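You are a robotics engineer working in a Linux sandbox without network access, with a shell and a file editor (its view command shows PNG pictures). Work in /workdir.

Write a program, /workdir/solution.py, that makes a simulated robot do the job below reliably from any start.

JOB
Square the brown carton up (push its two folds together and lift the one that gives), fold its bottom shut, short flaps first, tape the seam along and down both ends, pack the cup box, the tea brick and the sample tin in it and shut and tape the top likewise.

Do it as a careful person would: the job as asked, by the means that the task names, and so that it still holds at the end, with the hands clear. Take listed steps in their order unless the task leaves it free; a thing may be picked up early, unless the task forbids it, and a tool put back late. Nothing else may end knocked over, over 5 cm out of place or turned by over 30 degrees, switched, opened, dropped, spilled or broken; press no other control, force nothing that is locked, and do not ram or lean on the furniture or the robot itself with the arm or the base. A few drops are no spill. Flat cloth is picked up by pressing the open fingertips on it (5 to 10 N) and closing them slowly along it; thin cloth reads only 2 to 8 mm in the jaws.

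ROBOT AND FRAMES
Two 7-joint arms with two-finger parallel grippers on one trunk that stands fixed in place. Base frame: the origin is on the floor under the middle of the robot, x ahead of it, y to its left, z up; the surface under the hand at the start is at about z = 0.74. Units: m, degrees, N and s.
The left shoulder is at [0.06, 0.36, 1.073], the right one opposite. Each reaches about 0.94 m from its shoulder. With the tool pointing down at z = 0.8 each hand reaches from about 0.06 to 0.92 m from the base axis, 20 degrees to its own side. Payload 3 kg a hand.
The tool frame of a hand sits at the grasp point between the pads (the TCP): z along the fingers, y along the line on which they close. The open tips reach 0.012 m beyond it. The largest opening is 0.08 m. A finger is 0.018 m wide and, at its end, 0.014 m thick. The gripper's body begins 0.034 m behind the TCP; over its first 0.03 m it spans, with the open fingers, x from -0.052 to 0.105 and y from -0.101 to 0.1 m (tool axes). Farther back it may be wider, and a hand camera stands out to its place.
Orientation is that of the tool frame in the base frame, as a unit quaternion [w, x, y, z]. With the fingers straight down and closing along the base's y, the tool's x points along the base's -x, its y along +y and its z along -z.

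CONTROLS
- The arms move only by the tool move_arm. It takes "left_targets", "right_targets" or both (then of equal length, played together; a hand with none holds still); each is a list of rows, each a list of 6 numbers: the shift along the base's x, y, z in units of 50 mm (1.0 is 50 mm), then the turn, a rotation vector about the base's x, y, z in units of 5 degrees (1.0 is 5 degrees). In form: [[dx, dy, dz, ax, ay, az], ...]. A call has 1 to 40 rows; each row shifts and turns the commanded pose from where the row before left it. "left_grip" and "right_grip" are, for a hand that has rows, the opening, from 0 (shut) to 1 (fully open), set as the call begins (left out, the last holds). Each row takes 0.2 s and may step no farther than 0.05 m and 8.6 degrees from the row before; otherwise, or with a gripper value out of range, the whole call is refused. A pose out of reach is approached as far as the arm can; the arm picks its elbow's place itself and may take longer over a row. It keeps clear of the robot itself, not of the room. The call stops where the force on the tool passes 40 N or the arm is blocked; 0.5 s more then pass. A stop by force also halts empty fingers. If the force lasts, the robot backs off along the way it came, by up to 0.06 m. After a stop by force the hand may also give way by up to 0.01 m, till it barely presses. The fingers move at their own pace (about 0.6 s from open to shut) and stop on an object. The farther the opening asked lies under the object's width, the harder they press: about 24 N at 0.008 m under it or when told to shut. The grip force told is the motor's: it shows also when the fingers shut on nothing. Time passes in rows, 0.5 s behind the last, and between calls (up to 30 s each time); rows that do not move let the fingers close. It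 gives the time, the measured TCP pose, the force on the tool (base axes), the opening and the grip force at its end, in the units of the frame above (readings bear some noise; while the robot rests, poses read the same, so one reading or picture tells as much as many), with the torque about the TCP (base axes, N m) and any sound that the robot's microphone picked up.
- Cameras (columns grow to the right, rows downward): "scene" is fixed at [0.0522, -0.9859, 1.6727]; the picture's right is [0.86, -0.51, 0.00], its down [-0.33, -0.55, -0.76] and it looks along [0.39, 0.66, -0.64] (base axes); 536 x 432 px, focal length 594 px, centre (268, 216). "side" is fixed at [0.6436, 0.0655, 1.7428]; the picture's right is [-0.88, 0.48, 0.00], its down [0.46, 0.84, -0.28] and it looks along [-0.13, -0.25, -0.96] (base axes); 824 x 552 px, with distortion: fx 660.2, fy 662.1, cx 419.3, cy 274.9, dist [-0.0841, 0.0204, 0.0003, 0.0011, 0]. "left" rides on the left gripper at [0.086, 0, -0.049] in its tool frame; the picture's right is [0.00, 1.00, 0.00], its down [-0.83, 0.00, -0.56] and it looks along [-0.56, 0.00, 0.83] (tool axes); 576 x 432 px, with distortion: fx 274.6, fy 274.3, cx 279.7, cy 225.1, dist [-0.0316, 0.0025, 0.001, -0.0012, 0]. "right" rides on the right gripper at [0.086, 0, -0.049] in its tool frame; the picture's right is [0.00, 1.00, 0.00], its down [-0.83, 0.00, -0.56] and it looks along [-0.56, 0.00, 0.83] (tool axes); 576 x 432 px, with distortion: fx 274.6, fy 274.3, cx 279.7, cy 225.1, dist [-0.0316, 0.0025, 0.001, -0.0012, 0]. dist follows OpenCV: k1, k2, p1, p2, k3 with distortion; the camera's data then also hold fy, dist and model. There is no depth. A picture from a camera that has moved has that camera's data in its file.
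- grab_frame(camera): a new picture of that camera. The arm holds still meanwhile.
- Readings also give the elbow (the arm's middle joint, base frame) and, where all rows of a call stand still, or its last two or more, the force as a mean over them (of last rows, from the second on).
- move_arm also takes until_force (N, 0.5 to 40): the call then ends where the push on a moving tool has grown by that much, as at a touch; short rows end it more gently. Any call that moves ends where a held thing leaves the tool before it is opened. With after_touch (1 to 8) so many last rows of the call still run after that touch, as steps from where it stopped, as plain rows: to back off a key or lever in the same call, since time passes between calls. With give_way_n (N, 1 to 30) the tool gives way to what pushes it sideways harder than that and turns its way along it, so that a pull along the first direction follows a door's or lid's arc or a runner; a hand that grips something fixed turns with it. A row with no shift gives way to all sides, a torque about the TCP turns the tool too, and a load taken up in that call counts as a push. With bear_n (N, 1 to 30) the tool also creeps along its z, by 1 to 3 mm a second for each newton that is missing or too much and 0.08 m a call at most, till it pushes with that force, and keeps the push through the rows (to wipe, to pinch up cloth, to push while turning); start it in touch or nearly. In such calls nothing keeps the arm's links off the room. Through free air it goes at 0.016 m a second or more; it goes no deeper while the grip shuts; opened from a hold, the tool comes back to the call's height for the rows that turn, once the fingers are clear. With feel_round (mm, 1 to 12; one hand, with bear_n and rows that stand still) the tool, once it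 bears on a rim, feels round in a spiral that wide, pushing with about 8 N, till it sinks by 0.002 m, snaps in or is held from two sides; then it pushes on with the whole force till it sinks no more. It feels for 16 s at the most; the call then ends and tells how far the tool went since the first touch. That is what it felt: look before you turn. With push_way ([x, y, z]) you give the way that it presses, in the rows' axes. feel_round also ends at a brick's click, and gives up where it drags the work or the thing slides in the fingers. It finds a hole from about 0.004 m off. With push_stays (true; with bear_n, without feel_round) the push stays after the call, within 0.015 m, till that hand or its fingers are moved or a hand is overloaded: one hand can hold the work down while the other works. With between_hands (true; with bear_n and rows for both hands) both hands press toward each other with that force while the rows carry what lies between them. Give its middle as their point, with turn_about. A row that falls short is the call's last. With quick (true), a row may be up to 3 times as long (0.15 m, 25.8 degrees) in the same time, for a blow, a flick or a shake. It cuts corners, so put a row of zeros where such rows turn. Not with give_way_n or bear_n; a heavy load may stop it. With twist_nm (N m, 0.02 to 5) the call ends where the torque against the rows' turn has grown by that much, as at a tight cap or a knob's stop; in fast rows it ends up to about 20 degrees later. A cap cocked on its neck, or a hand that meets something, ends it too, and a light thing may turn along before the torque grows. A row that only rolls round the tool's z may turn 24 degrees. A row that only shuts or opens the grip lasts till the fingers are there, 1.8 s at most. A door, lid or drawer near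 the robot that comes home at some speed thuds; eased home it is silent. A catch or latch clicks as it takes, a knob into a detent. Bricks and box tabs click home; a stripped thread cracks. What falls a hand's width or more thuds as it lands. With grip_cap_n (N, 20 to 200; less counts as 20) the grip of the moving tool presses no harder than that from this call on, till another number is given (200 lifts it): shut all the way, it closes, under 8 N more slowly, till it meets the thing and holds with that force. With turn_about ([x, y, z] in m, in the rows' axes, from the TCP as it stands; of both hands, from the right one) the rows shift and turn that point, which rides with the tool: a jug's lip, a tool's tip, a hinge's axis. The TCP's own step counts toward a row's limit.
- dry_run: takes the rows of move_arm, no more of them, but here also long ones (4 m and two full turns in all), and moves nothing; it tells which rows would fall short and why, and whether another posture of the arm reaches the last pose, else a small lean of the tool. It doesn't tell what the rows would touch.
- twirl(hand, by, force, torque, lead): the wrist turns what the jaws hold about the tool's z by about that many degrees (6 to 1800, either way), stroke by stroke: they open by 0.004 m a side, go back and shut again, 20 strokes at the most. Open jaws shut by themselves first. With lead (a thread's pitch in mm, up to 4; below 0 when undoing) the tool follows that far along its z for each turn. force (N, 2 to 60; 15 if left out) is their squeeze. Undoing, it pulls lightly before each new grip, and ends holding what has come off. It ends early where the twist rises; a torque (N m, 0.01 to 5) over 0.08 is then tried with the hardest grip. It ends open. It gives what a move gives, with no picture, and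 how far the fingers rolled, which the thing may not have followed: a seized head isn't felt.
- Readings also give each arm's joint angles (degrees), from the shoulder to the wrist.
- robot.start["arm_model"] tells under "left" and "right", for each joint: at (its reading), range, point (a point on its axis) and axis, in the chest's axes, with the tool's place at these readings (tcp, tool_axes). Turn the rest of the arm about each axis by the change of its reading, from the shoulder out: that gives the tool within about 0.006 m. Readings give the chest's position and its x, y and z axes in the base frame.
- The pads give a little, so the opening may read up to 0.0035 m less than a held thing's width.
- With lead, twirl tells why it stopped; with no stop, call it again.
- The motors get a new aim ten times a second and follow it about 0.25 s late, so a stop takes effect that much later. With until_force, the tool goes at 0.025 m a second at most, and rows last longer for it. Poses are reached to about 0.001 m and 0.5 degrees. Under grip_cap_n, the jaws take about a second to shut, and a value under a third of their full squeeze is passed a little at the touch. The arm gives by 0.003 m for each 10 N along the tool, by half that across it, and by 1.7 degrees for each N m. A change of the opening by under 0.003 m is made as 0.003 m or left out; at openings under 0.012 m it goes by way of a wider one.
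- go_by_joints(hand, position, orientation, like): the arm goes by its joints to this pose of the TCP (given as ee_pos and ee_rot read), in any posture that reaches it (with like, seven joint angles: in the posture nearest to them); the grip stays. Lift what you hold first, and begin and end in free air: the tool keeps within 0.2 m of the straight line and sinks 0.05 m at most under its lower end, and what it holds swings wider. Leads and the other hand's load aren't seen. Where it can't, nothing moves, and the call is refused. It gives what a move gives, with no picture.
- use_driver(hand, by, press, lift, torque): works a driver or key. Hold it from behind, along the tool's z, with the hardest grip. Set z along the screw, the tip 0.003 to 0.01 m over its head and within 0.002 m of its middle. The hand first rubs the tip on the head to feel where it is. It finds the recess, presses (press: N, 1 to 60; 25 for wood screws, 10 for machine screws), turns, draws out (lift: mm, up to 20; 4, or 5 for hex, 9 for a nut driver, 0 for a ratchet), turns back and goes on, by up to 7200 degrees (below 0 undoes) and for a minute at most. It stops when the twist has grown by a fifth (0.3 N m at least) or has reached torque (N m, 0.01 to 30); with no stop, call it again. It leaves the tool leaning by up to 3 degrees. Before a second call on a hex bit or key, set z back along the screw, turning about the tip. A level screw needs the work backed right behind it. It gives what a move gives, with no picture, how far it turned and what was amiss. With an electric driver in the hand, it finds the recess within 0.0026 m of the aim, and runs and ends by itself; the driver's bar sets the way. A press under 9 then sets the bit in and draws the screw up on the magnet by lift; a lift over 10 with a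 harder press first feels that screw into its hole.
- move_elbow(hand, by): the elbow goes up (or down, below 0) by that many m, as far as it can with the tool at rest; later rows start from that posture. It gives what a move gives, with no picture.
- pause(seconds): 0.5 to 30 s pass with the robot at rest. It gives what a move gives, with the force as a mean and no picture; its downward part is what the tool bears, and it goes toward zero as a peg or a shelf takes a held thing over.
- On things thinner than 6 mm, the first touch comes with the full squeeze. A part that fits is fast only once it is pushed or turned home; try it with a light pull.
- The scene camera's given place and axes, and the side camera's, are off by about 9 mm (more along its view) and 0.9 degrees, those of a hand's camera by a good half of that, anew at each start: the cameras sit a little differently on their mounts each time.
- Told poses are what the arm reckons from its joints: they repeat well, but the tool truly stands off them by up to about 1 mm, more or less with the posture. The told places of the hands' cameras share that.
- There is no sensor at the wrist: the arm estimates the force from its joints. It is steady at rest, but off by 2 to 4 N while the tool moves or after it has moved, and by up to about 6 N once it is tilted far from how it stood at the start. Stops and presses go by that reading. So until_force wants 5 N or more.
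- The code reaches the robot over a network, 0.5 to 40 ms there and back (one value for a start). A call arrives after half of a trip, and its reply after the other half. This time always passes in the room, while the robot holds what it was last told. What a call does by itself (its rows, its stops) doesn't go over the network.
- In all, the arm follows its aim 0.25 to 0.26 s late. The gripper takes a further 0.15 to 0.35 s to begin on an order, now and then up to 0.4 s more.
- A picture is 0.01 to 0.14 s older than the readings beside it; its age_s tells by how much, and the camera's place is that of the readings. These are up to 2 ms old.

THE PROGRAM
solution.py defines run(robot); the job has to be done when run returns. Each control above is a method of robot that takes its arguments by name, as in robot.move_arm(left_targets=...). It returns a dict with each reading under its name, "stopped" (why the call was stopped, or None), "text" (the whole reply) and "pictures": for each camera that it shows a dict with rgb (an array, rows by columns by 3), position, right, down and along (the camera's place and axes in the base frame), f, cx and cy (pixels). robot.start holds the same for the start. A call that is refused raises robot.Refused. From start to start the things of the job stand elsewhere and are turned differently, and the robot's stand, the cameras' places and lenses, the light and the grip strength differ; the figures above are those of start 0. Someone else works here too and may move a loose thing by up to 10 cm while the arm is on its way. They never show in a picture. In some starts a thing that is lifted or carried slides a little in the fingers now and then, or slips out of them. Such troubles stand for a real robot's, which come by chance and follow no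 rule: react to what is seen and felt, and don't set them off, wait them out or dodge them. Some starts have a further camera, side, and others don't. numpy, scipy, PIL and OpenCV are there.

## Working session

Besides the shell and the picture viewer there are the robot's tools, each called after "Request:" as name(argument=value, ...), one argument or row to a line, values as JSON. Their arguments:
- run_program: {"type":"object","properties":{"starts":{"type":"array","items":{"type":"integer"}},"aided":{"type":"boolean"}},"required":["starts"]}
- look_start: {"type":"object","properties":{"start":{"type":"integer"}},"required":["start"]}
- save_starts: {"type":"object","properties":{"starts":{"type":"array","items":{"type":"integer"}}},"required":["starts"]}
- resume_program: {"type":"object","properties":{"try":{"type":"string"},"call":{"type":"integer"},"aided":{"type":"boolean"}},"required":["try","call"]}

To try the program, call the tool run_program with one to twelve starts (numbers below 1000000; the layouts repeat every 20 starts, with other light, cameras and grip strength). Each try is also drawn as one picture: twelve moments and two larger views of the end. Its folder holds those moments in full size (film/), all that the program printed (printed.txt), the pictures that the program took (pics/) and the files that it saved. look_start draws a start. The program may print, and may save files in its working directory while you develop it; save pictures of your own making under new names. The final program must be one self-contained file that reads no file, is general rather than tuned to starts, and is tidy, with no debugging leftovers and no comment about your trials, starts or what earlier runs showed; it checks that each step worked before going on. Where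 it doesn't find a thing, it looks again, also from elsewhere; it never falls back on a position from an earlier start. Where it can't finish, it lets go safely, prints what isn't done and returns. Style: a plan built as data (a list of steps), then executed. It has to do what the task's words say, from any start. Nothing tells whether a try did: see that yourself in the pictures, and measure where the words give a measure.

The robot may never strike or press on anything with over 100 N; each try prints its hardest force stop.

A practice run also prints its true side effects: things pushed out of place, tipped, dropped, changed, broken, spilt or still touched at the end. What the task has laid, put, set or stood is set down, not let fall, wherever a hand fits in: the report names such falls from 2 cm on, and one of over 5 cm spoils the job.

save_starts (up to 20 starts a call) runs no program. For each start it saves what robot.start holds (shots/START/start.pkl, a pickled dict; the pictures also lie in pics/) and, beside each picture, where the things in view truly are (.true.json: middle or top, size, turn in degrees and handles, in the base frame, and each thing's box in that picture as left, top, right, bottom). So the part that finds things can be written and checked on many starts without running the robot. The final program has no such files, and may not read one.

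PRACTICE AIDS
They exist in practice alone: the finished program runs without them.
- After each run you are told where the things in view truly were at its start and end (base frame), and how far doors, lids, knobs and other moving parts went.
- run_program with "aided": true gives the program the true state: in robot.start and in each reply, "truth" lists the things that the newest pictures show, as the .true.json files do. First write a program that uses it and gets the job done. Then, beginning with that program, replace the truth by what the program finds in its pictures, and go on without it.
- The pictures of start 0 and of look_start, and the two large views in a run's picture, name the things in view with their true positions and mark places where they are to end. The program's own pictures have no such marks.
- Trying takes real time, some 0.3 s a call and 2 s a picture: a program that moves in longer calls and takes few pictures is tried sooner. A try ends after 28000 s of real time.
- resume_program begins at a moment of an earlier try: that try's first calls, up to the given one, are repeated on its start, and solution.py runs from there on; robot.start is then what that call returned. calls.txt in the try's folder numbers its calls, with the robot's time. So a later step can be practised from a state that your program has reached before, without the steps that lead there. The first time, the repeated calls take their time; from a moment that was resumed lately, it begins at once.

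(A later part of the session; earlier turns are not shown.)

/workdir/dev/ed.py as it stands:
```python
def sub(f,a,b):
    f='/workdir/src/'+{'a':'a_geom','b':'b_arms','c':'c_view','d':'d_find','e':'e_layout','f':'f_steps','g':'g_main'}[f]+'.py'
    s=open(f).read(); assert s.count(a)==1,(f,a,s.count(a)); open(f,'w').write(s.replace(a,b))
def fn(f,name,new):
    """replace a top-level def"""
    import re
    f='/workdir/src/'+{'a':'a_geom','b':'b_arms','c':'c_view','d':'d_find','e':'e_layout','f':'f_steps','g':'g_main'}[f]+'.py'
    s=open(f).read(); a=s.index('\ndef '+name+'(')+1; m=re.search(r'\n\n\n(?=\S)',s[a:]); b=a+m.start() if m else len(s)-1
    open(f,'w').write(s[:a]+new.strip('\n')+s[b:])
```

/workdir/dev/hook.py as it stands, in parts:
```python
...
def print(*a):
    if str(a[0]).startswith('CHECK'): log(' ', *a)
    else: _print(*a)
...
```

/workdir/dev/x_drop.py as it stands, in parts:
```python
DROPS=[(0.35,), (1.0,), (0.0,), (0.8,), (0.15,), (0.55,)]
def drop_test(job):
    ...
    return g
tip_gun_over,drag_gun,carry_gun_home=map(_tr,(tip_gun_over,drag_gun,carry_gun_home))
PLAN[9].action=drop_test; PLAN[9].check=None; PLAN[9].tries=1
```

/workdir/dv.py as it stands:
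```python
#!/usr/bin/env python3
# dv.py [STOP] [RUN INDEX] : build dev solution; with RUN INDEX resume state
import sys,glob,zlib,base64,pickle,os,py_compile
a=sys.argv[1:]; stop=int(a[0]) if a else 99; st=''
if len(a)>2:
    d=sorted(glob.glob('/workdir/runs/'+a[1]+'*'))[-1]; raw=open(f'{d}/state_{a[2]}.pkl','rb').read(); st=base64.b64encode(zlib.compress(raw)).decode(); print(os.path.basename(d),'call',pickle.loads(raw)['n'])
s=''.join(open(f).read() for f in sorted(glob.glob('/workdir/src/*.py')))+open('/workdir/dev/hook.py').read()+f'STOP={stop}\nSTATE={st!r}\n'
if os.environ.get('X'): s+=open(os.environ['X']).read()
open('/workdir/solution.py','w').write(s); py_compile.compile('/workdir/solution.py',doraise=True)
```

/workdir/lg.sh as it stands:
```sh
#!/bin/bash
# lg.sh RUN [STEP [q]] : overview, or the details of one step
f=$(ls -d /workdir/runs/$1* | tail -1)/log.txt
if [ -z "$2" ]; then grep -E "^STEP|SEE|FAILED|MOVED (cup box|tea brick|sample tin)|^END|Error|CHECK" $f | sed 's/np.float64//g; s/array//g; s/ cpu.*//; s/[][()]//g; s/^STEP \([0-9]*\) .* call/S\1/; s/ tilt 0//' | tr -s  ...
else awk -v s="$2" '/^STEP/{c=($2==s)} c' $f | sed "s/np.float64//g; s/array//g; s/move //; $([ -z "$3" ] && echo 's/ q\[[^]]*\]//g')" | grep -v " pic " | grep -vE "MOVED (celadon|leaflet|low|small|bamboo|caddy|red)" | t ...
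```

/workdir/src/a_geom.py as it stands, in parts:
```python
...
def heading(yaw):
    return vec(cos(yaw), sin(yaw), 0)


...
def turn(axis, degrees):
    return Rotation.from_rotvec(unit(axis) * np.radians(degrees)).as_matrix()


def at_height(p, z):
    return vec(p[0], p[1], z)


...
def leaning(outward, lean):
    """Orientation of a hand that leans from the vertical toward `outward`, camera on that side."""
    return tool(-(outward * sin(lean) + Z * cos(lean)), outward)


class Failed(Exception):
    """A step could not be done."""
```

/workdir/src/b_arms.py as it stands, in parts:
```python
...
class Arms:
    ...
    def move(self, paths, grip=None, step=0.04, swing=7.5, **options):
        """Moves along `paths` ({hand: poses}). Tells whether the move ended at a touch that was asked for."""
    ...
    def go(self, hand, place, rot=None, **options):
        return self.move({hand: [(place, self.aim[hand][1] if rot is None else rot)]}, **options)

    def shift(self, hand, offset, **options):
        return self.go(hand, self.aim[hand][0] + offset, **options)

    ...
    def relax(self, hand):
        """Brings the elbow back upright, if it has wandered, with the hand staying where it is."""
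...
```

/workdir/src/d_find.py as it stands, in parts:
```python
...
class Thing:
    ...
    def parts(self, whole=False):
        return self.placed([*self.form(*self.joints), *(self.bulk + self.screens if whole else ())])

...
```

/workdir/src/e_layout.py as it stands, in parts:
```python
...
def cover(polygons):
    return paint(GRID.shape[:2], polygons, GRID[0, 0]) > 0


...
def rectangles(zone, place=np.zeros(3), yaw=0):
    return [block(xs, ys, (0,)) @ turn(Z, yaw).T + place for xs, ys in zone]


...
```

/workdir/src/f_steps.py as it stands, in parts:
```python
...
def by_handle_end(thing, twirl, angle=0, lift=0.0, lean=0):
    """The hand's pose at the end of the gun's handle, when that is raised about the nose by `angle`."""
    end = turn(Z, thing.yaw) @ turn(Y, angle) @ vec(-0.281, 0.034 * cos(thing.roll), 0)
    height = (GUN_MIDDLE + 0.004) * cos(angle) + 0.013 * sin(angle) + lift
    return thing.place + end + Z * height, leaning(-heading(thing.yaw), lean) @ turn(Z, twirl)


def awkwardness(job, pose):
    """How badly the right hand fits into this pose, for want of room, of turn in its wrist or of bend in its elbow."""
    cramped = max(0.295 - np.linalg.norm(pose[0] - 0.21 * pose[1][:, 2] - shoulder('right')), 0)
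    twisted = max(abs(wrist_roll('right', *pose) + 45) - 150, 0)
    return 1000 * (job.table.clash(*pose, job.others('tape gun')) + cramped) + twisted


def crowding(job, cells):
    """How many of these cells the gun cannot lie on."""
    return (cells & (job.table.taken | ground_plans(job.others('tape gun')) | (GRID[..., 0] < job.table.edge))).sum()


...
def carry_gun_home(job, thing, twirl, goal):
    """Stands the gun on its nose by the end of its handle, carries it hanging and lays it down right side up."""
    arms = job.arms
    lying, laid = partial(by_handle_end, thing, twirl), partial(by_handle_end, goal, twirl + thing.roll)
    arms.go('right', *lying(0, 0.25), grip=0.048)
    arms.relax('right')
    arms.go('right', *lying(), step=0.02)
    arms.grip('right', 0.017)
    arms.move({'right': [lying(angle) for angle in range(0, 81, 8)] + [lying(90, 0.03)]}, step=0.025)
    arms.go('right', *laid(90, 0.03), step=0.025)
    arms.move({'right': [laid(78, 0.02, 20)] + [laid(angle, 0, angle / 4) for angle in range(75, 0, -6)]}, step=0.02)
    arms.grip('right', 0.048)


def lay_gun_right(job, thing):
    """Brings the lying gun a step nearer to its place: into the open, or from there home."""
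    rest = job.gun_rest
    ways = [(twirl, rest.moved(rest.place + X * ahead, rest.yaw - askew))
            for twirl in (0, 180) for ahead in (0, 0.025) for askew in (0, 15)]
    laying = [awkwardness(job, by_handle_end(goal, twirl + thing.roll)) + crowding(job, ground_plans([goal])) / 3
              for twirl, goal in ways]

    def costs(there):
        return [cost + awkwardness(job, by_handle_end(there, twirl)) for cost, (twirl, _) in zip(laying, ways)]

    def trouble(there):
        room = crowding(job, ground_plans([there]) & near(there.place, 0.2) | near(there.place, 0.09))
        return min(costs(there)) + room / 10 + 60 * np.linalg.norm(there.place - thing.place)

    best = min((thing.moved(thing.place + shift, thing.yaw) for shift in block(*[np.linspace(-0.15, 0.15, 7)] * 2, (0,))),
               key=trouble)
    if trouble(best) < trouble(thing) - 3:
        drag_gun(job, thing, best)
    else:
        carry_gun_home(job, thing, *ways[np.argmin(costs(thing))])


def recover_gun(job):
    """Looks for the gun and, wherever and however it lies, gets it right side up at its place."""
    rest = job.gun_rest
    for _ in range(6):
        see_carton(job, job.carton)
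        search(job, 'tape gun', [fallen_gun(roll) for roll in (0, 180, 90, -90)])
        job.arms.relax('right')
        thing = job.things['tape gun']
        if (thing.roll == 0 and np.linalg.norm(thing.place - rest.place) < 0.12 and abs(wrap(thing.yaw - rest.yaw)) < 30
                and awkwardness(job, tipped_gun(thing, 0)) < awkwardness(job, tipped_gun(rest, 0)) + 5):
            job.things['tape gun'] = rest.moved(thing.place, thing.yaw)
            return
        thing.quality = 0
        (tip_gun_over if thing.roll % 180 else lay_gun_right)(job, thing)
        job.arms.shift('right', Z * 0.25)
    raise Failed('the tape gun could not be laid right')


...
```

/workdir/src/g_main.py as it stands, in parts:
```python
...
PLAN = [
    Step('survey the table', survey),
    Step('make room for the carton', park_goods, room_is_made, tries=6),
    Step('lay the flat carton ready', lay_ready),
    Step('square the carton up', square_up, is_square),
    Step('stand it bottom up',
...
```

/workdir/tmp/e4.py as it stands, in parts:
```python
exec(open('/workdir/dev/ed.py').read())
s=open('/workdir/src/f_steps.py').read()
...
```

```bash
cd /workdir && ./lg.sh 067 9 q | grep -vE "locate|SEE carton|^ \.[0-9]+ [0-9]+s (go_b )?l.* g80 " | awk '/CHECK do (carry|tip)/{c=9} c>0{print; c--} /SEE search/{c=0}' | cut -c1-135 | sed 's/GUN.*//' | sed -n '9,75p'
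```

```text
 .203 346s r[ 0.353 -0.351 1.039] F[ 0 0 -1] g48 q[ 128 69 -132 161 45 82 -43] 
 CHECK do carry_gun_home
 .293 483s r[0.571 0.161 1.04 ] F[-1 1 0] g48 q[ 19 43 42 69 -30 79 -42] 
 FAILED the right hand fell short of its aim
 .296 487s r[0.572 0.16 1.04 ] F[-1 0 0] g60 q[ 19 43 42 69 -30 79 -42] 
 .297 490s r[0.571 0.161 1.113] F[-2 -1 -1] g60 q[ 11 64 88 55 -69 104 -34] 
 .299 497s go_b r[ 0.428 -0.145 1.173] F[-1 0 0] g80 q[ 28 -22 0 126 3 79 -62] 
 SEE search 0.636 -0.040 yaw 277 roll 180 q0.60 ([0.57, 0.095, 0.767], -83.0, 176)
 CHECK do carry_gun_home
 .314 515s r[0.588 0.102 1.044] F[-1 1 0] g48 q[ 7 39 49 79 -33 76 -49] 
 FAILED the right hand fell short of its aim
 .317 519s r[0.588 0.101 1.044] F[ 0 2 -1] g60 q[ 7 39 49 80 -33 76 -49] 
 .318 520s r[0.587 0.101 1.11 ] F[0 4 0] g60 q[ 9 37 50 72 -31 84 -51] 
 .320 526s go_b r[ 0.429 -0.145 1.173] F[-1 0 -1] g80 q[ 29 -22 0 126 3 79 -62] 
 SEE search 0.636 -0.041 yaw 277 roll 180 q0.70 ([0.57, 0.095, 0.767], -83.0, 176)
 CHECK do carry_gun_home
 .336 547s r[0.568 0.236 1.022] F[-1 2 -2] g48 q[ 41 55 20 43 -16 84 -42] 
 .337 548s go_b r[0.569 0.234 1.023] F[ 0 1 -2] g48 q[ 49 54 1 43 -1 83 -47] 
 .338 552s r[0.57 0.234 0.772] F[0 2 0] g48 q[ 48 69 2 52 -3 59 -46] 
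 .339 553s r[0.57 0.234 0.772] F[-1 1 0] g22 q[ 48 69 2 52 -2 59 -47] 
 .340 558s r[ 0.603 -0.045 1.064] F[-2 2 -2] g22 q[ 32 14 -2 101 0 65 -67] 
 .341 562s r[ 0.632 -0.326 1.063] F[-1 1 -5] g22 q[ 20 5 -16 114 1 61 -3] 
 .342 570s r[ 0.352 -0.352 0.787] F[-2 0 0] g22 q[ 98 39 -71 164 90 36 -63] 
 .343 571s r[ 0.353 -0.352 0.787] F[-1 1 0] g48 q[ 98 39 -71 164 90 36 -63] 
 CHECK do tip_gun_over
 .402 658s r[ 0.698 -0.3 0.984] F[-2 3 -2] g12 q[ 5 21 1 104 0 56 -180] 
 .403 663s r[ 0.706 -0.39 0.834] F[-1 4 -1] g12 q[ -3 35 0 105 0 40 -188] 
 .404 664s r[ 0.707 -0.39 1.084] F[ 0 1 -3] g12 q[ -3 17 0 94 0 69 -188] 
 SEE search 0.627 -0.368 yaw 185 roll -90 q0.00 ([0.774, -0.471, 0.767], 177.0, 176)
 CHECK do carry_gun_home
 .479 772s r[ 0.68 -0.398 1.023] F[-1 2 -2] g48 q[ 0 15 -3 106 1 59 -183] 
 .480 776s r[ 0.68 -0.398 0.773] F[-1 2 0] g48 q[ -2 39 -2 110 2 31 -184] 
 .481 777s r[ 0.68 -0.398 0.773] F[0 3 0] g22 q[ -2 39 -2 110 2 31 -184] 
 .482 783s r[ 0.399 -0.391 1.064] F[-1 1 -3] g22 q[ -3 -38 -2 155 -2 63 -182] 
 .483 785s r[ 0.63 -0.326 1.064] F[-1 2 -3] g22 q[ 3 5 0 114 0 62 -182] 
 .484 792s r[ 0.354 -0.353 0.814] F[-2 4 -2] g22 q[ 70 -3 -77 174 -28 5 -165] 
 FAILED the right hand fell short of its aim
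 .487 795s r[ 0.354 -0.353 0.814] F[-1 3 -1] g34 q[ 70 -3 -77 174 -28 5 -165] 
 CHECK do tip_gun_over
 .538 865s r[ 0.757 -0.153 0.985] F[-1 2 -1] g13 q[ 24 37 -10 77 7 66 19] 
 .539 870s r[ 0.666 -0.144 0.835] F[ 1 3 -1] g13 q[ 29 35 -10 106 9 40 20] 
 .540 872s r[ 0.667 -0.144 1.084] F[-2 0 1] g13 q[ 29 17 -11 94 3 69 23] 
 SEE search 0.614 -0.213 yaw 254 roll -90 q0.87 ([0.645, -0.104, 0.789], -107.0, 90)
 CHECK do tip_gun_over
 .557 893s r[ 0.693 -0.156 0.984] F[ 0 1 -1] g12 q[ 10 25 9 97 -5 58 -143] 
 .558 898s r[ 0.607 -0.131 0.835] F[-1 0 1] g12 q[ 12 28 10 118 -9 34 -135] 
 .559 900s r[ 0.607 -0.131 1.084] F[ 0 2 -1] g12 q[ 8 7 15 108 -2 65 -140] 
 SEE search 0.555 -0.194 yaw 244 roll -90 q0.83 ([0.604, -0.093, 0.789], -115.0, 90)
 CHECK do tip_gun_over
 .575 920s r[ 0.534 -0.1 0.985] F[-1 1 0] g12 q[ 20 5 8 126 -1 49 -125] 
 .576 922s r[ 0.539 -0.097 0.888] F[-2 3 5] g12 q[ 18 15 10 131 0 30 -127] row 12 (right hand): the force on the tool passed its limit 
 FAILED stopped in row 12 (right hand): the force on the tool passed its limit at 51 N (the readings are from after the stop); the comm
 .579 927s r[ 0.54 -0.097 0.89 ] F[-2 1 5] g24 q[ 18 14 10 132 1 29 -128] fbf=70 
 .580 929s r[ 0.538 -0.097 1.006] F[-1 1 1] g24 q[ 18 3 11 126 1 48 -128] fbf=50 
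 SEE search 0.555 -0.194 yaw 244 roll -90 q0.79 ([0.604, -0.093, 0.789], -115.0, 90)
 CHECK do tip_gun_over
 .596 948s r[ 0.534 -0.099 0.982] F[-1 2 0] g12 q[ 18 5 10 126 -1 49 -35] 
 .597 950s r[ 0.535 -0.098 0.888] F[-2 1 3] g11 q[ 17 15 11 129 0 36 -37] row 11 (right hand): the force on the tool passed its limit f
 FAILED stopped in row 11 (right hand): the force on the tool passed its limit at 55 N (the readings are from after the stop); the comm
 .600 954s r[ 0.536 -0.099 0.888] F[-1 3 3] g24 q[ 17 15 11 129 -1 36 -36] 
 .601 956s r[ 0.536 -0.098 1.008] F[ 1 1 -1] g24 q[ 17 3 12 125 1 52 -37] fbf=50 
 SEE search 0.555 -0.194 yaw 244 roll -90 q0.84 ([0.604, -0.093, 0.789], -115.0, 90)
 CHECK do tip_gun_over
 .618 975s r[ 0.533 -0.099 0.984] F[-1 1 0] g12 q[ 16 5 13 126 -2 49 -124] 
 .619 978s r[ 0.54 -0.095 0.888] F[0 2 6] g12 q[ 13 15 15 131 -2 29 -125] row 12 (right hand): the force on the tool passed its limit f
 FAILED stopped in row 12 (right hand): the force on the tool passed its limit at 53 N (the readings are from after the stop); the comm
 .622 983s r[ 0.541 -0.095 0.891] F[0 1 2] g24 q[ 13 15 15 132 -1 28 -126] fbf=58 
```

```bash
cd /workdir && python3 - <<'E'
import cv2,glob,numpy as np
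fs=sorted(glob.glob('runs/067*/film/*.png')); print(fs[-5:])
ps=sorted(glob.glob('runs/067*/pics/*right.png'),key=lambda f:int(f.split('/')[-1].split('_')[0]))
ims=[cv2.resize(cv2.imread(f),(480,380)) for f in fs[-3:]+ps[-3:]]
cv2.imwrite('tmp/t.png',np.vstack([np.hstack(ims[:3]),np.hstack(ims[3:])]))
E
```

```text
['runs/067_start43/film/07_622s.png', 'runs/067_start43/film/08_730s.png', 'runs/067_start43/film/09_812s.png', 'runs/067_start43/film/10_950s.png', 'runs/067_start43/film/11_1015s.png']
```

View /workdir/tmp/t.png

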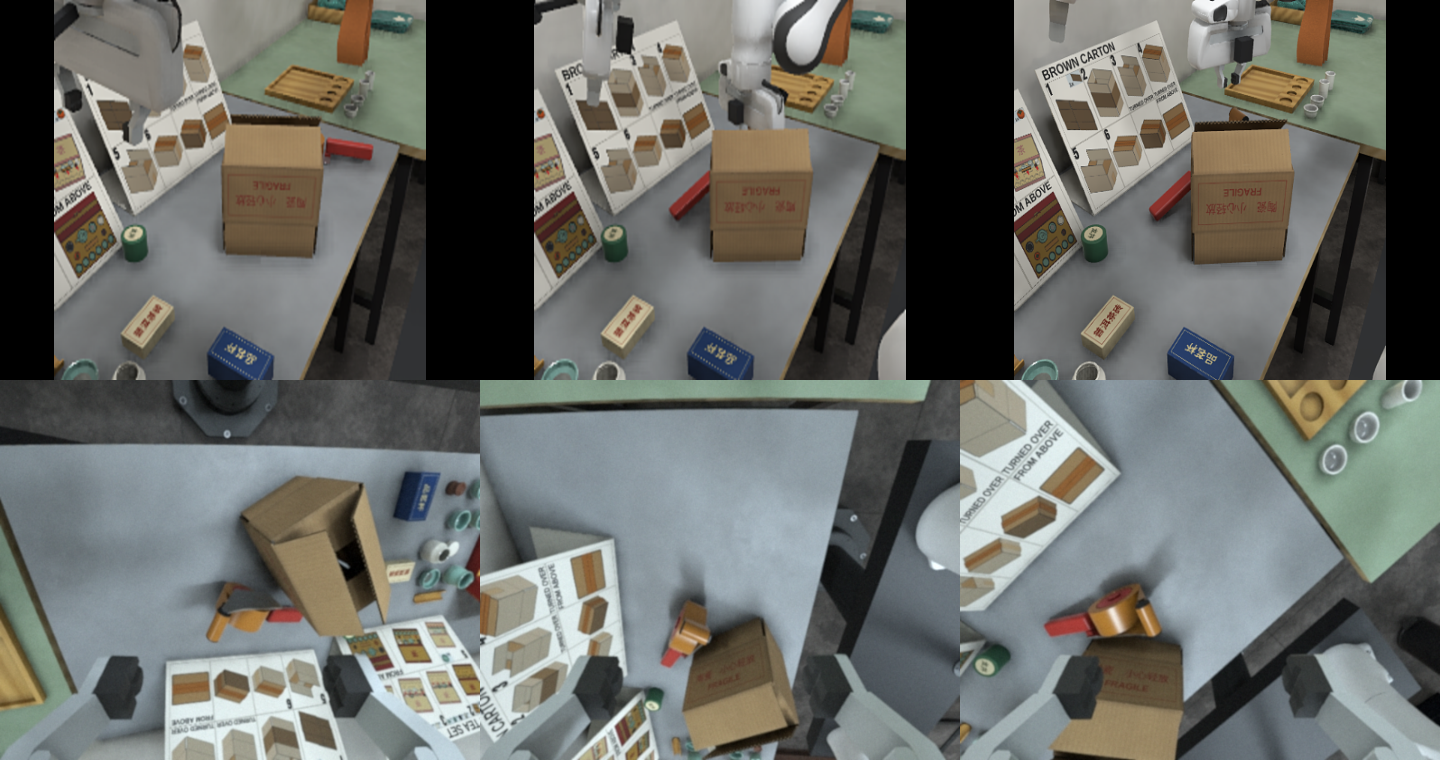

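```bash
cd /workdir && python3 - <<'E'
exec(open('/workdir/dev/ed.py').read())
sub('f','''    return thing.place + end + Z * height, leaning(-heading(thing.yaw), lean) @ turn(Z, twirl)''',
'''    return thing.place + end + Z * height, leaning(-heading(thing.yaw), lean - 15 * (twirl % 360 == 0)) @ turn(Z, twirl)''')
sub('f','0.295 - np','0.335 - np')
sub('f','for ahead in (0, 0.025)','for ahead in (0, 0.03, 0.06)')
fn('f','tip_gun_over','''def reach_down(job, place, rot, opening):
    """Lowers the right hand to that pose, feeling its way among the things around."""
    job.arms.go('right', at_height(place, 1.02), rot, grip=opening)
    job.arms.relax('right')
    if job.arms.go('right', place, step=0.005, until_force=12):
        raise Failed('the hand has no room at the tape gun')
''')
fn('f','drag_gun','''def drag_gun(job, thing, way):
    """Drags the gun by the fingertips on its reel. Dragged sideways, it tips over from its edge."""
    arms, reel = job.arms, thing.parts()[0]
    top = at_height(reel.mean(axis=0), reel[:, 2].max() + 0.012)
    rot = min((leaning(heading(thing.yaw + angle), 0) for angle in (90, -90, 60, -60, 120, -120, 180, 0, 30, -30, 150, -150)),
              key=lambda rot: awkwardness(job, (top, rot)) + awkwardness(job, (top + way, rot)))
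    reach_down(job, top + Z * 0.014, rot, 0.02)
    arms.shift('right', -Z * 0.024, step=0.002, until_force=8)
    touch = arms.aim['right'][0]
    arms.move({'right': [(touch - Z * 0.004, rot), (touch + way - Z * (0.007 if thing.roll % 180 else 0.004), rot)]}, step=0.008)


def tip_gun_over(job, thing):
    """Tips the gun from its edge to a side that has room, by choice right side up; or else draws it into the open."""
    def landing(side):
        return crowding(job, cover(rectangles([((-0.2, 0), (0.03 * side, 0.15 * side))], thing.place, thing.yaw)))

    side = min((1, -1), key=lambda side: landing(side) - 60 * (side * thing.roll > 0))
    if landing(side) < 200:
        drag_gun(job, thing, heading(thing.yaw + 90 * side) * 0.08)
    else:
        along = heading(thing.yaw)
        drag_gun(job, thing, along * np.copysign(0.12, (job.gun_rest.place - thing.place) @ along))
''')
sub('f','''        drag_gun(job, thing, best)''','''        drag_gun(job, thing, best.place - thing.place)''')
sub('f','''    arms.go('right', *lying(0, 0.25), grip=0.048)
    arms.relax('right')
    arms.go('right', *lying(), step=0.02)
''','''    reach_down(job, *lying(), 0.048)
''')
sub('f','''        thing.quality = 0
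        (tip_gun_over''','''        thing.quality = 0
        job.arms.shift('left', Y * 0.15)
        (tip_gun_over''')
s=open('dev/x_drop.py').read()
s=s.replace('[(0.35,), (1.0,), (0.0,), (0.8,), (0.15,), (0.55,)]','[(0.0,), (0.2,), (0.4,), (0.6,), (0.1,)]')
s+='''
_dt=PLAN[9].action
'''
open('dev/x_drop.py','w').write(s)
E
X=dev/x_drop.py ./dv.py 10 063_start40 9; grep -n "^ *\.19[4-6]" runs/063_start40/log.txt | cut -c1-80; sed -n '190,198p' runs/063_start40/calls.txt | cut -c1-100
```

```text
063_start40 call 178
243:   .194 331s go_b r[ 0.515 -0.225  1.173] F[ 0 -1  0] g80 q[ 15 -13   0 118 
244:   .195 pic left
245:   .196 pic right
190 322.2 s move_arm
191 323.8 s move_arm
192 325.3 s move_arm
193 329.2 s move_arm
194 330.7 s go_by_joints
195 330.8 s grab_frame
196 330.8 s grab_frame
197 335.4 s move_arm
198 335.4 s grab_frame
```

Request:
resume_program(
  try="063_start40",
  call=196,
  aided=true,
)

```text
start 40: the program ran to its end; ended at 560 s after 162 calls; force stops 0; side effects: none; picture: runs/068_start40/film.png
truly, at the start (base frame, m): brown carton middle [0.513, -0.225, 0.742], turned -171.0 degrees; cup box middle [0.471, 0.122, 0.762], turned -135.0 degrees; brown carton inside top [0.504, -0.177, 0.813], turned -171.0 degrees; tea brick middle [0.636, 0.083, 0.753], turned 57.0 degrees; sample tin middle [0.515, -0.01, 0.762], turned -36.0 degrees; leaflet middle [0.804, 0.23, 0.873], turned -90.0 degrees; brown carton left top flap middle [0.557, -0.307, 0.748], turned to 0.0 degrees (shut 90.0, open 0.0); leaflet middle [0.804, -0.325, 0.873], turned -90.0 degrees; brown carton front top flap middle [0.528, -0.316, 0.742], turned to 0.0 degrees (shut 90.0, open 0.0); brown carton left wall middle [0.542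, -0.221, 0.748], turned to 2.0 degrees (shut 90.0, open 0.0); celadon strainer middle [0.555, 0.295, 0.752], turned 90.0 degrees; small caddy middle [0.473, 0.265, 0.765], turned 90.0 degrees; bamboo scoop middle [0.623, 0.34, 0.747], turned -90.0 degrees; red tape gun middle [0.454, -0.548, 0.769], turned 5.0 degrees; brown carton back top flap middle [0.39, -0.338, 0.751], turned to 0.0 degrees (shut 90.0, open 0.0); brown carton left bottom flap middle [0.528, -0.134, 0.748], turned to 0.0 degrees (shut 90.0, open 0.0)
truly, at the end (base frame, m): brown carton middle [0.518, -0.097, 0.866], turned 27.0 degrees; cup box middle [0.403, 0.164, 0.762], turned 180.0 degrees; brown carton inside top [0.485, -0.033, 0.916], turned 27.0 degrees; tea brick middle [0.626, 0.165, 0.753], turned 180.0 degrees; sample tin middle [0.548, 0.218, 0.762], turned -36.0 degrees; brown carton front bottom flap middle [0.505, -0.072, 0.945], turned to 50.4 degrees (shut 90.0, open 0.0); celadon pitcher middle [0.555, 0.39, 0.766], turned -90.0 degrees
truly, parts that move: brown carton left top flap turns from 90 (shut) to 0 (open) degrees: 0 at the start, 0 to 0 on the way, 0 at the end; brown carton front top flap turns from 90 (shut) to 0 (open) degrees: 0 at the start, 0 to 1.6 on the way, 1.2 at the end; brown carton left wall turns from 90 (shut) to 0 (open) degrees: 2 at the start, 2 to 135 on the way, 87.2 at the end; brown carton back top flap turns from 90 (shut) to 0 (open) degrees: 0 at the start, -0.9 to 0.9 on the way, -0.1 at the end; brown carton left bottom flap turns from 90 (shut) to 0 (open) degrees: 0 at the start, 0 to 149.6 on the way, 90.3 at the end; brown carton back wall turns from 90 (shut) to 0 (open) degrees: 178 at the start, 45 to 178 on the way, 92.8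 at the end; brown carton back bottom flap turns from 90 (shut) to 0 (open) degrees: 0 at the start, -0.5 to 85.5 on the way, 49.9 at the end; brown carton front bottom flap turns from 90 (shut) to 0 (open) degrees: 0 at the start, 0 to 86.2 on the way, 50.4 at the end
All steps are done.
```

```bash
cd /workdir; ./lg.sh 068 9 | grep -E "SEE search|CHECK|FAILED|Error|END" | cut -c1-130 | head -70
```

```text
 SEE search 0.514 -0.451 yaw 235 roll -90 q0.81 ([0.58, -0.359, 0.789], -125.0, 90)
 CHECK do tip_gun_over
 CHECK do drag_gun
 SEE search 0.384 -0.400 yaw 231 roll 0 q0.66 ([0.513, -0.32, 0.769], -129.0, 0)
 CHECK do carry_gun_home
 SEE search 0.660 -0.589 yaw 349 roll 0 q0.88 ([0.529, -0.51, 0.769], -10.0, 0)
 CHECK took it 0
 SEE search 0.660 -0.586 yaw 350 roll 0 q0.00 ([0.612, -0.596, 0.898], 13.0, 90)
 FAILED the tape gun was not found
 SEE search 0.660 -0.586 yaw 350 roll 0 q0.00 ([0.612, -0.596, 0.898], 13.0, 90)
 FAILED the tape gun was not found
 SEE search 0.660 -0.586 yaw 350 roll 0 q0.00 ([0.612, -0.596, 0.898], 13.0, 90)
 FAILED the tape gun was not found
 SEE search 0.660 -0.586 yaw 350 roll 0 q0.00 ([0.612, -0.596, 0.898], 13.0, 90)
 FAILED the tape gun was not found
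END call 340 560.0 bbf=49 fbf=50 lbf=90 rbf=90 rw=87
```

```bash
cd /workdir && ls && wc -l src/*.py && ls runs | tail -20
```

```text
__pycache__
dev
dv.py
lg.sh
mk.sh
pics
runs
shots
solution.py
src
start0
tile.py
tmp
   75 src/a_geom.py
  139 src/b_arms.py
  171 src/c_view.py
  280 src/d_find.py
  139 src/e_layout.py
  733 src/f_steps.py
  102 src/g_main.py
 1639 total
058_start26
058_start28
058_start31
059_start28
060_start28
061_start28
062_start33
063_start40
063_start42
063_start43
063_start45
063_start47
063_start49
063_start50
063_start52
064_start42
065_start43
066_start43
067_start43
068_start40
```

```bash
cd /workdir && cat src/a_geom.py src/b_arms.py
```

```text
"""Erects, packs and tapes a carton with two arms.

The job is a list of steps (PLAN, at the end of the file). Each step looks at what it is about to
touch, acts, and looks again to see that it worked. Lengths are in m, angles in degrees, forces in N.
"""
import itertools
from contextlib import suppress
from dataclasses import dataclass, field, replace
from functools import partial

import cv2
import numpy as np
from scipy import ndimage, optimize
from scipy.spatial.transform import Rotation

# ------------------------------------------------------------------------------------ geometry

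X, Y, Z = np.eye(3)
HANDS = ('left', 'right')
SIDE = {'left': 1, 'right': -1}
TABLE = 0.74


def vec(*values):
    return np.array(values, float)


def sin(degrees):
    return np.sin(np.radians(degrees))


def cos(degrees):
    return np.cos(np.radians(degrees))


def unit(v):
    return np.asarray(v, float) / np.linalg.norm(v)


def heading(yaw):
    return vec(cos(yaw), sin(yaw), 0)


def yaw_of(v):
    return float(np.degrees(np.arctan2(v[1], v[0])))


def wrap(angle, period=360):
    return (angle + period / 2) % period - period / 2


def turn(axis, degrees):
    return Rotation.from_rotvec(unit(axis) * np.radians(degrees)).as_matrix()


def at_height(p, z):
    return vec(p[0], p[1], z)


def tool(fingers, camera):
    """Orientation of a hand whose fingers point along `fingers`, with its camera toward `camera`."""
    z = unit(fingers)
    x = unit(camera - z * (camera @ z))
    return np.column_stack([x, np.cross(z, x), z])


def leaning(outward, lean):
    """Orientation of a hand that leans from the vertical toward `outward`, camera on that side."""
    return tool(-(outward * sin(lean) + Z * cos(lean)), outward)


class Failed(Exception):
    """A step could not be done."""


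# ---------------------------------------------------------------------------------------- arms


class Slipped(Failed):
    """What a hand held has left it."""

    def __init__(self, name):
        super().__init__(f'the {name} slipped out of the fingers')
        self.name = name


def shoulder(hand):
    return vec(0.06, 0.36 * SIDE[hand], 1.073)


def bearing(hand, place):
    return yaw_of(place - shoulder(hand))


def wrist_roll(hand, place, rot):
    """About what the last joint reads with a downward hand in this pose. Its range is 164 to either side of -45."""
    return wrap(SIDE[hand] * (yaw_of(-rot[:, 0]) - bearing(hand, place)) + 45) - 45


class Arms:
    """Moves the hands through poses (place, rotation matrix) and keeps the latest readings."""

    def __init__(self, robot):
        self.robot = robot
        self.reply = robot.start
        self.aim = {hand: self.pose(hand) for hand in HANDS}
        self.load = None            # (hand, name, width) of the thing that is being carried

    def pose(self, hand):
        w, *xyz = self.reply[hand + '_ee_rot']
        return vec(*self.reply[hand + '_ee_pos']), Rotation.from_quat([*xyz, w]).as_matrix()

    def force(self, hand):
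        return vec(*self.reply[hand + '_wrist_force'])

    def opening(self, hand):
        return self.reply[hand + '_grip_width']

    def unwound(self, paths):
        """The paths, with a stop put first where a downward hand has to turn the way round that its wrist allows."""
        stops, widest = {}, 0
        for hand, path in paths.items():
            places, rots = zip(self.aim[hand], path[0])
            rolls = [SIDE[hand] * wrist_roll(hand, place, rot) + bearing(hand, place) for place, rot in zip(places, rots)]
            stops[hand] = np.mean(places, axis=0), leaning(-heading(np.mean(rolls)), 0)
            widest = max(widest, np.ptp(rolls) * all(rot[2, 2] < -0.5 for rot in rots))
        return {hand: [stops[hand], *path] for hand, path in paths.items()} if widest > 150 else paths

    def rows(self, paths, step, swing):
        """The rows for move_arm that lead each hand through its poses, in step with the other."""
        rows = {hand: [] for hand in paths}
        for poses in zip(*paths.values()):
            legs = {}
            for hand, (place, rot) in zip(paths, poses):
                last_place, last_rot = self.aim[hand]
                legs[hand] = place - last_place, Rotation.from_matrix(rot @ last_rot.T).as_rotvec(degrees=True)
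                self.aim[hand] = place, rot
            count = max(max(np.linalg.norm(shift) / step, np.linalg.norm(spin) / swing) for shift, spin in legs.values())
            count = max(1, int(np.ceil(count - 1e-6)))
            for hand, (shift, spin) in legs.items():
                rows[hand] += [(np.r_[shift / 0.05, spin / 5] / count).tolist()] * count
        return rows

    def move(self, paths, grip=None, step=0.04, swing=7.5, **options):
        """Moves along `paths` ({hand: poses}). Tells whether the move ended at a touch that was asked for."""
        rows = self.rows(self.unwound(paths), step, swing)
        if grip is not None:
            options.update({hand + '_grip': float(np.clip(grip / 0.08, 0, 1)) for hand in paths})
        for first in range(0, max(map(len, rows.values())), 40):
            targets = {hand + '_targets': part[first:first + 40] for hand, part in rows.items()}
            self.reply = self.robot.move_arm(**targets, **options)
            if self.reply['stopped']:
                break
        stopped = self.reply['stopped'] or ''
        astray = []
        for hand in paths:
            (place, rot), (aim_place, aim_rot) = self.pose(hand), self.aim[hand]
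            off = np.linalg.norm(place - aim_place) + 0.1 * Rotation.from_matrix(rot @ aim_rot.T).magnitude()
            if stopped or 'bear_n' in options:
                self.aim[hand] = place, rot
            elif off > 0.008 + np.linalg.norm(self.force(hand)) / 1500 and np.abs(rows[hand]).max() > 1e-6:
                self.aim[hand] = place, rot
                astray.append(hand)
        if self.load and ('left the' in stopped or self.opening(self.load[0]) < self.load[2] / 2):
            (_, name, _), self.load = self.load, None
            raise Slipped(name)
        if astray or (stopped and 'until_force' not in options):
            raise Failed(stopped or f'the {astray[0]} hand fell short of its aim')
        return bool(stopped)

    def both(self, pose_of, waypoints, **options):
        """Moves both hands; pose_of(side, *waypoint) is a hand's pose, with side 1 left and -1 right."""
        return self.move({hand: [pose_of(SIDE[hand], *point) for point in waypoints] for hand in HANDS}, **options)

    def go(self, hand, place, rot=None, **options):
        return self.move({hand: [(place, self.aim[hand][1] if rot is None else rot)]}, **options)

    def shift(self, hand, offset, **options):
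        return self.go(hand, self.aim[hand][0] + offset, **options)

    def grip(self, hand, opening):
        self.move({hand: [self.aim[hand]] * 3}, grip=opening)

    def grasp(self, hand, name, width):
        self.grip(hand, 0)
        self.wait(0.5)
        if abs(self.opening(hand) - width) > 0.002 + width / 10:
            raise Failed(f'the {name} is not in the fingers')
        self.load = hand, name, width

    def let_go(self, gap=0.012):
        (hand, _, width), self.load = self.load, None
        self.grip(hand, width + gap)

    def wait(self, seconds):
        self.reply = self.robot.pause(seconds=seconds)

    def relax(self, hand):
        """Brings the elbow back upright, if it has wandered, with the hand staying where it is."""
        joints = self.reply[hand + '_joint angles']
        if np.linalg.norm(self.pose(hand)[0] - self.aim[hand][0]) > 0.0025:
            self.aim[hand] = self.pose(hand)
        if abs(joints[2]) < 15 and abs(joints[4]) < 45:
            return
        place, rot = self.aim[hand]
        x, y, z, w = Rotation.from_matrix(rot).as_quat().tolist()
        upright = [-SIDE[hand] * bearing(hand, place), 5, 0, 105, 0, 65, wrist_roll(hand, place, rot)]
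        try:
            self.reply = self.robot.go_by_joints(hand=hand, position=place.tolist(), orientation=[w, x, y, z], like=upright)
        except self.robot.Refused:
            return
        self.aim[hand] = self.pose(hand)
```

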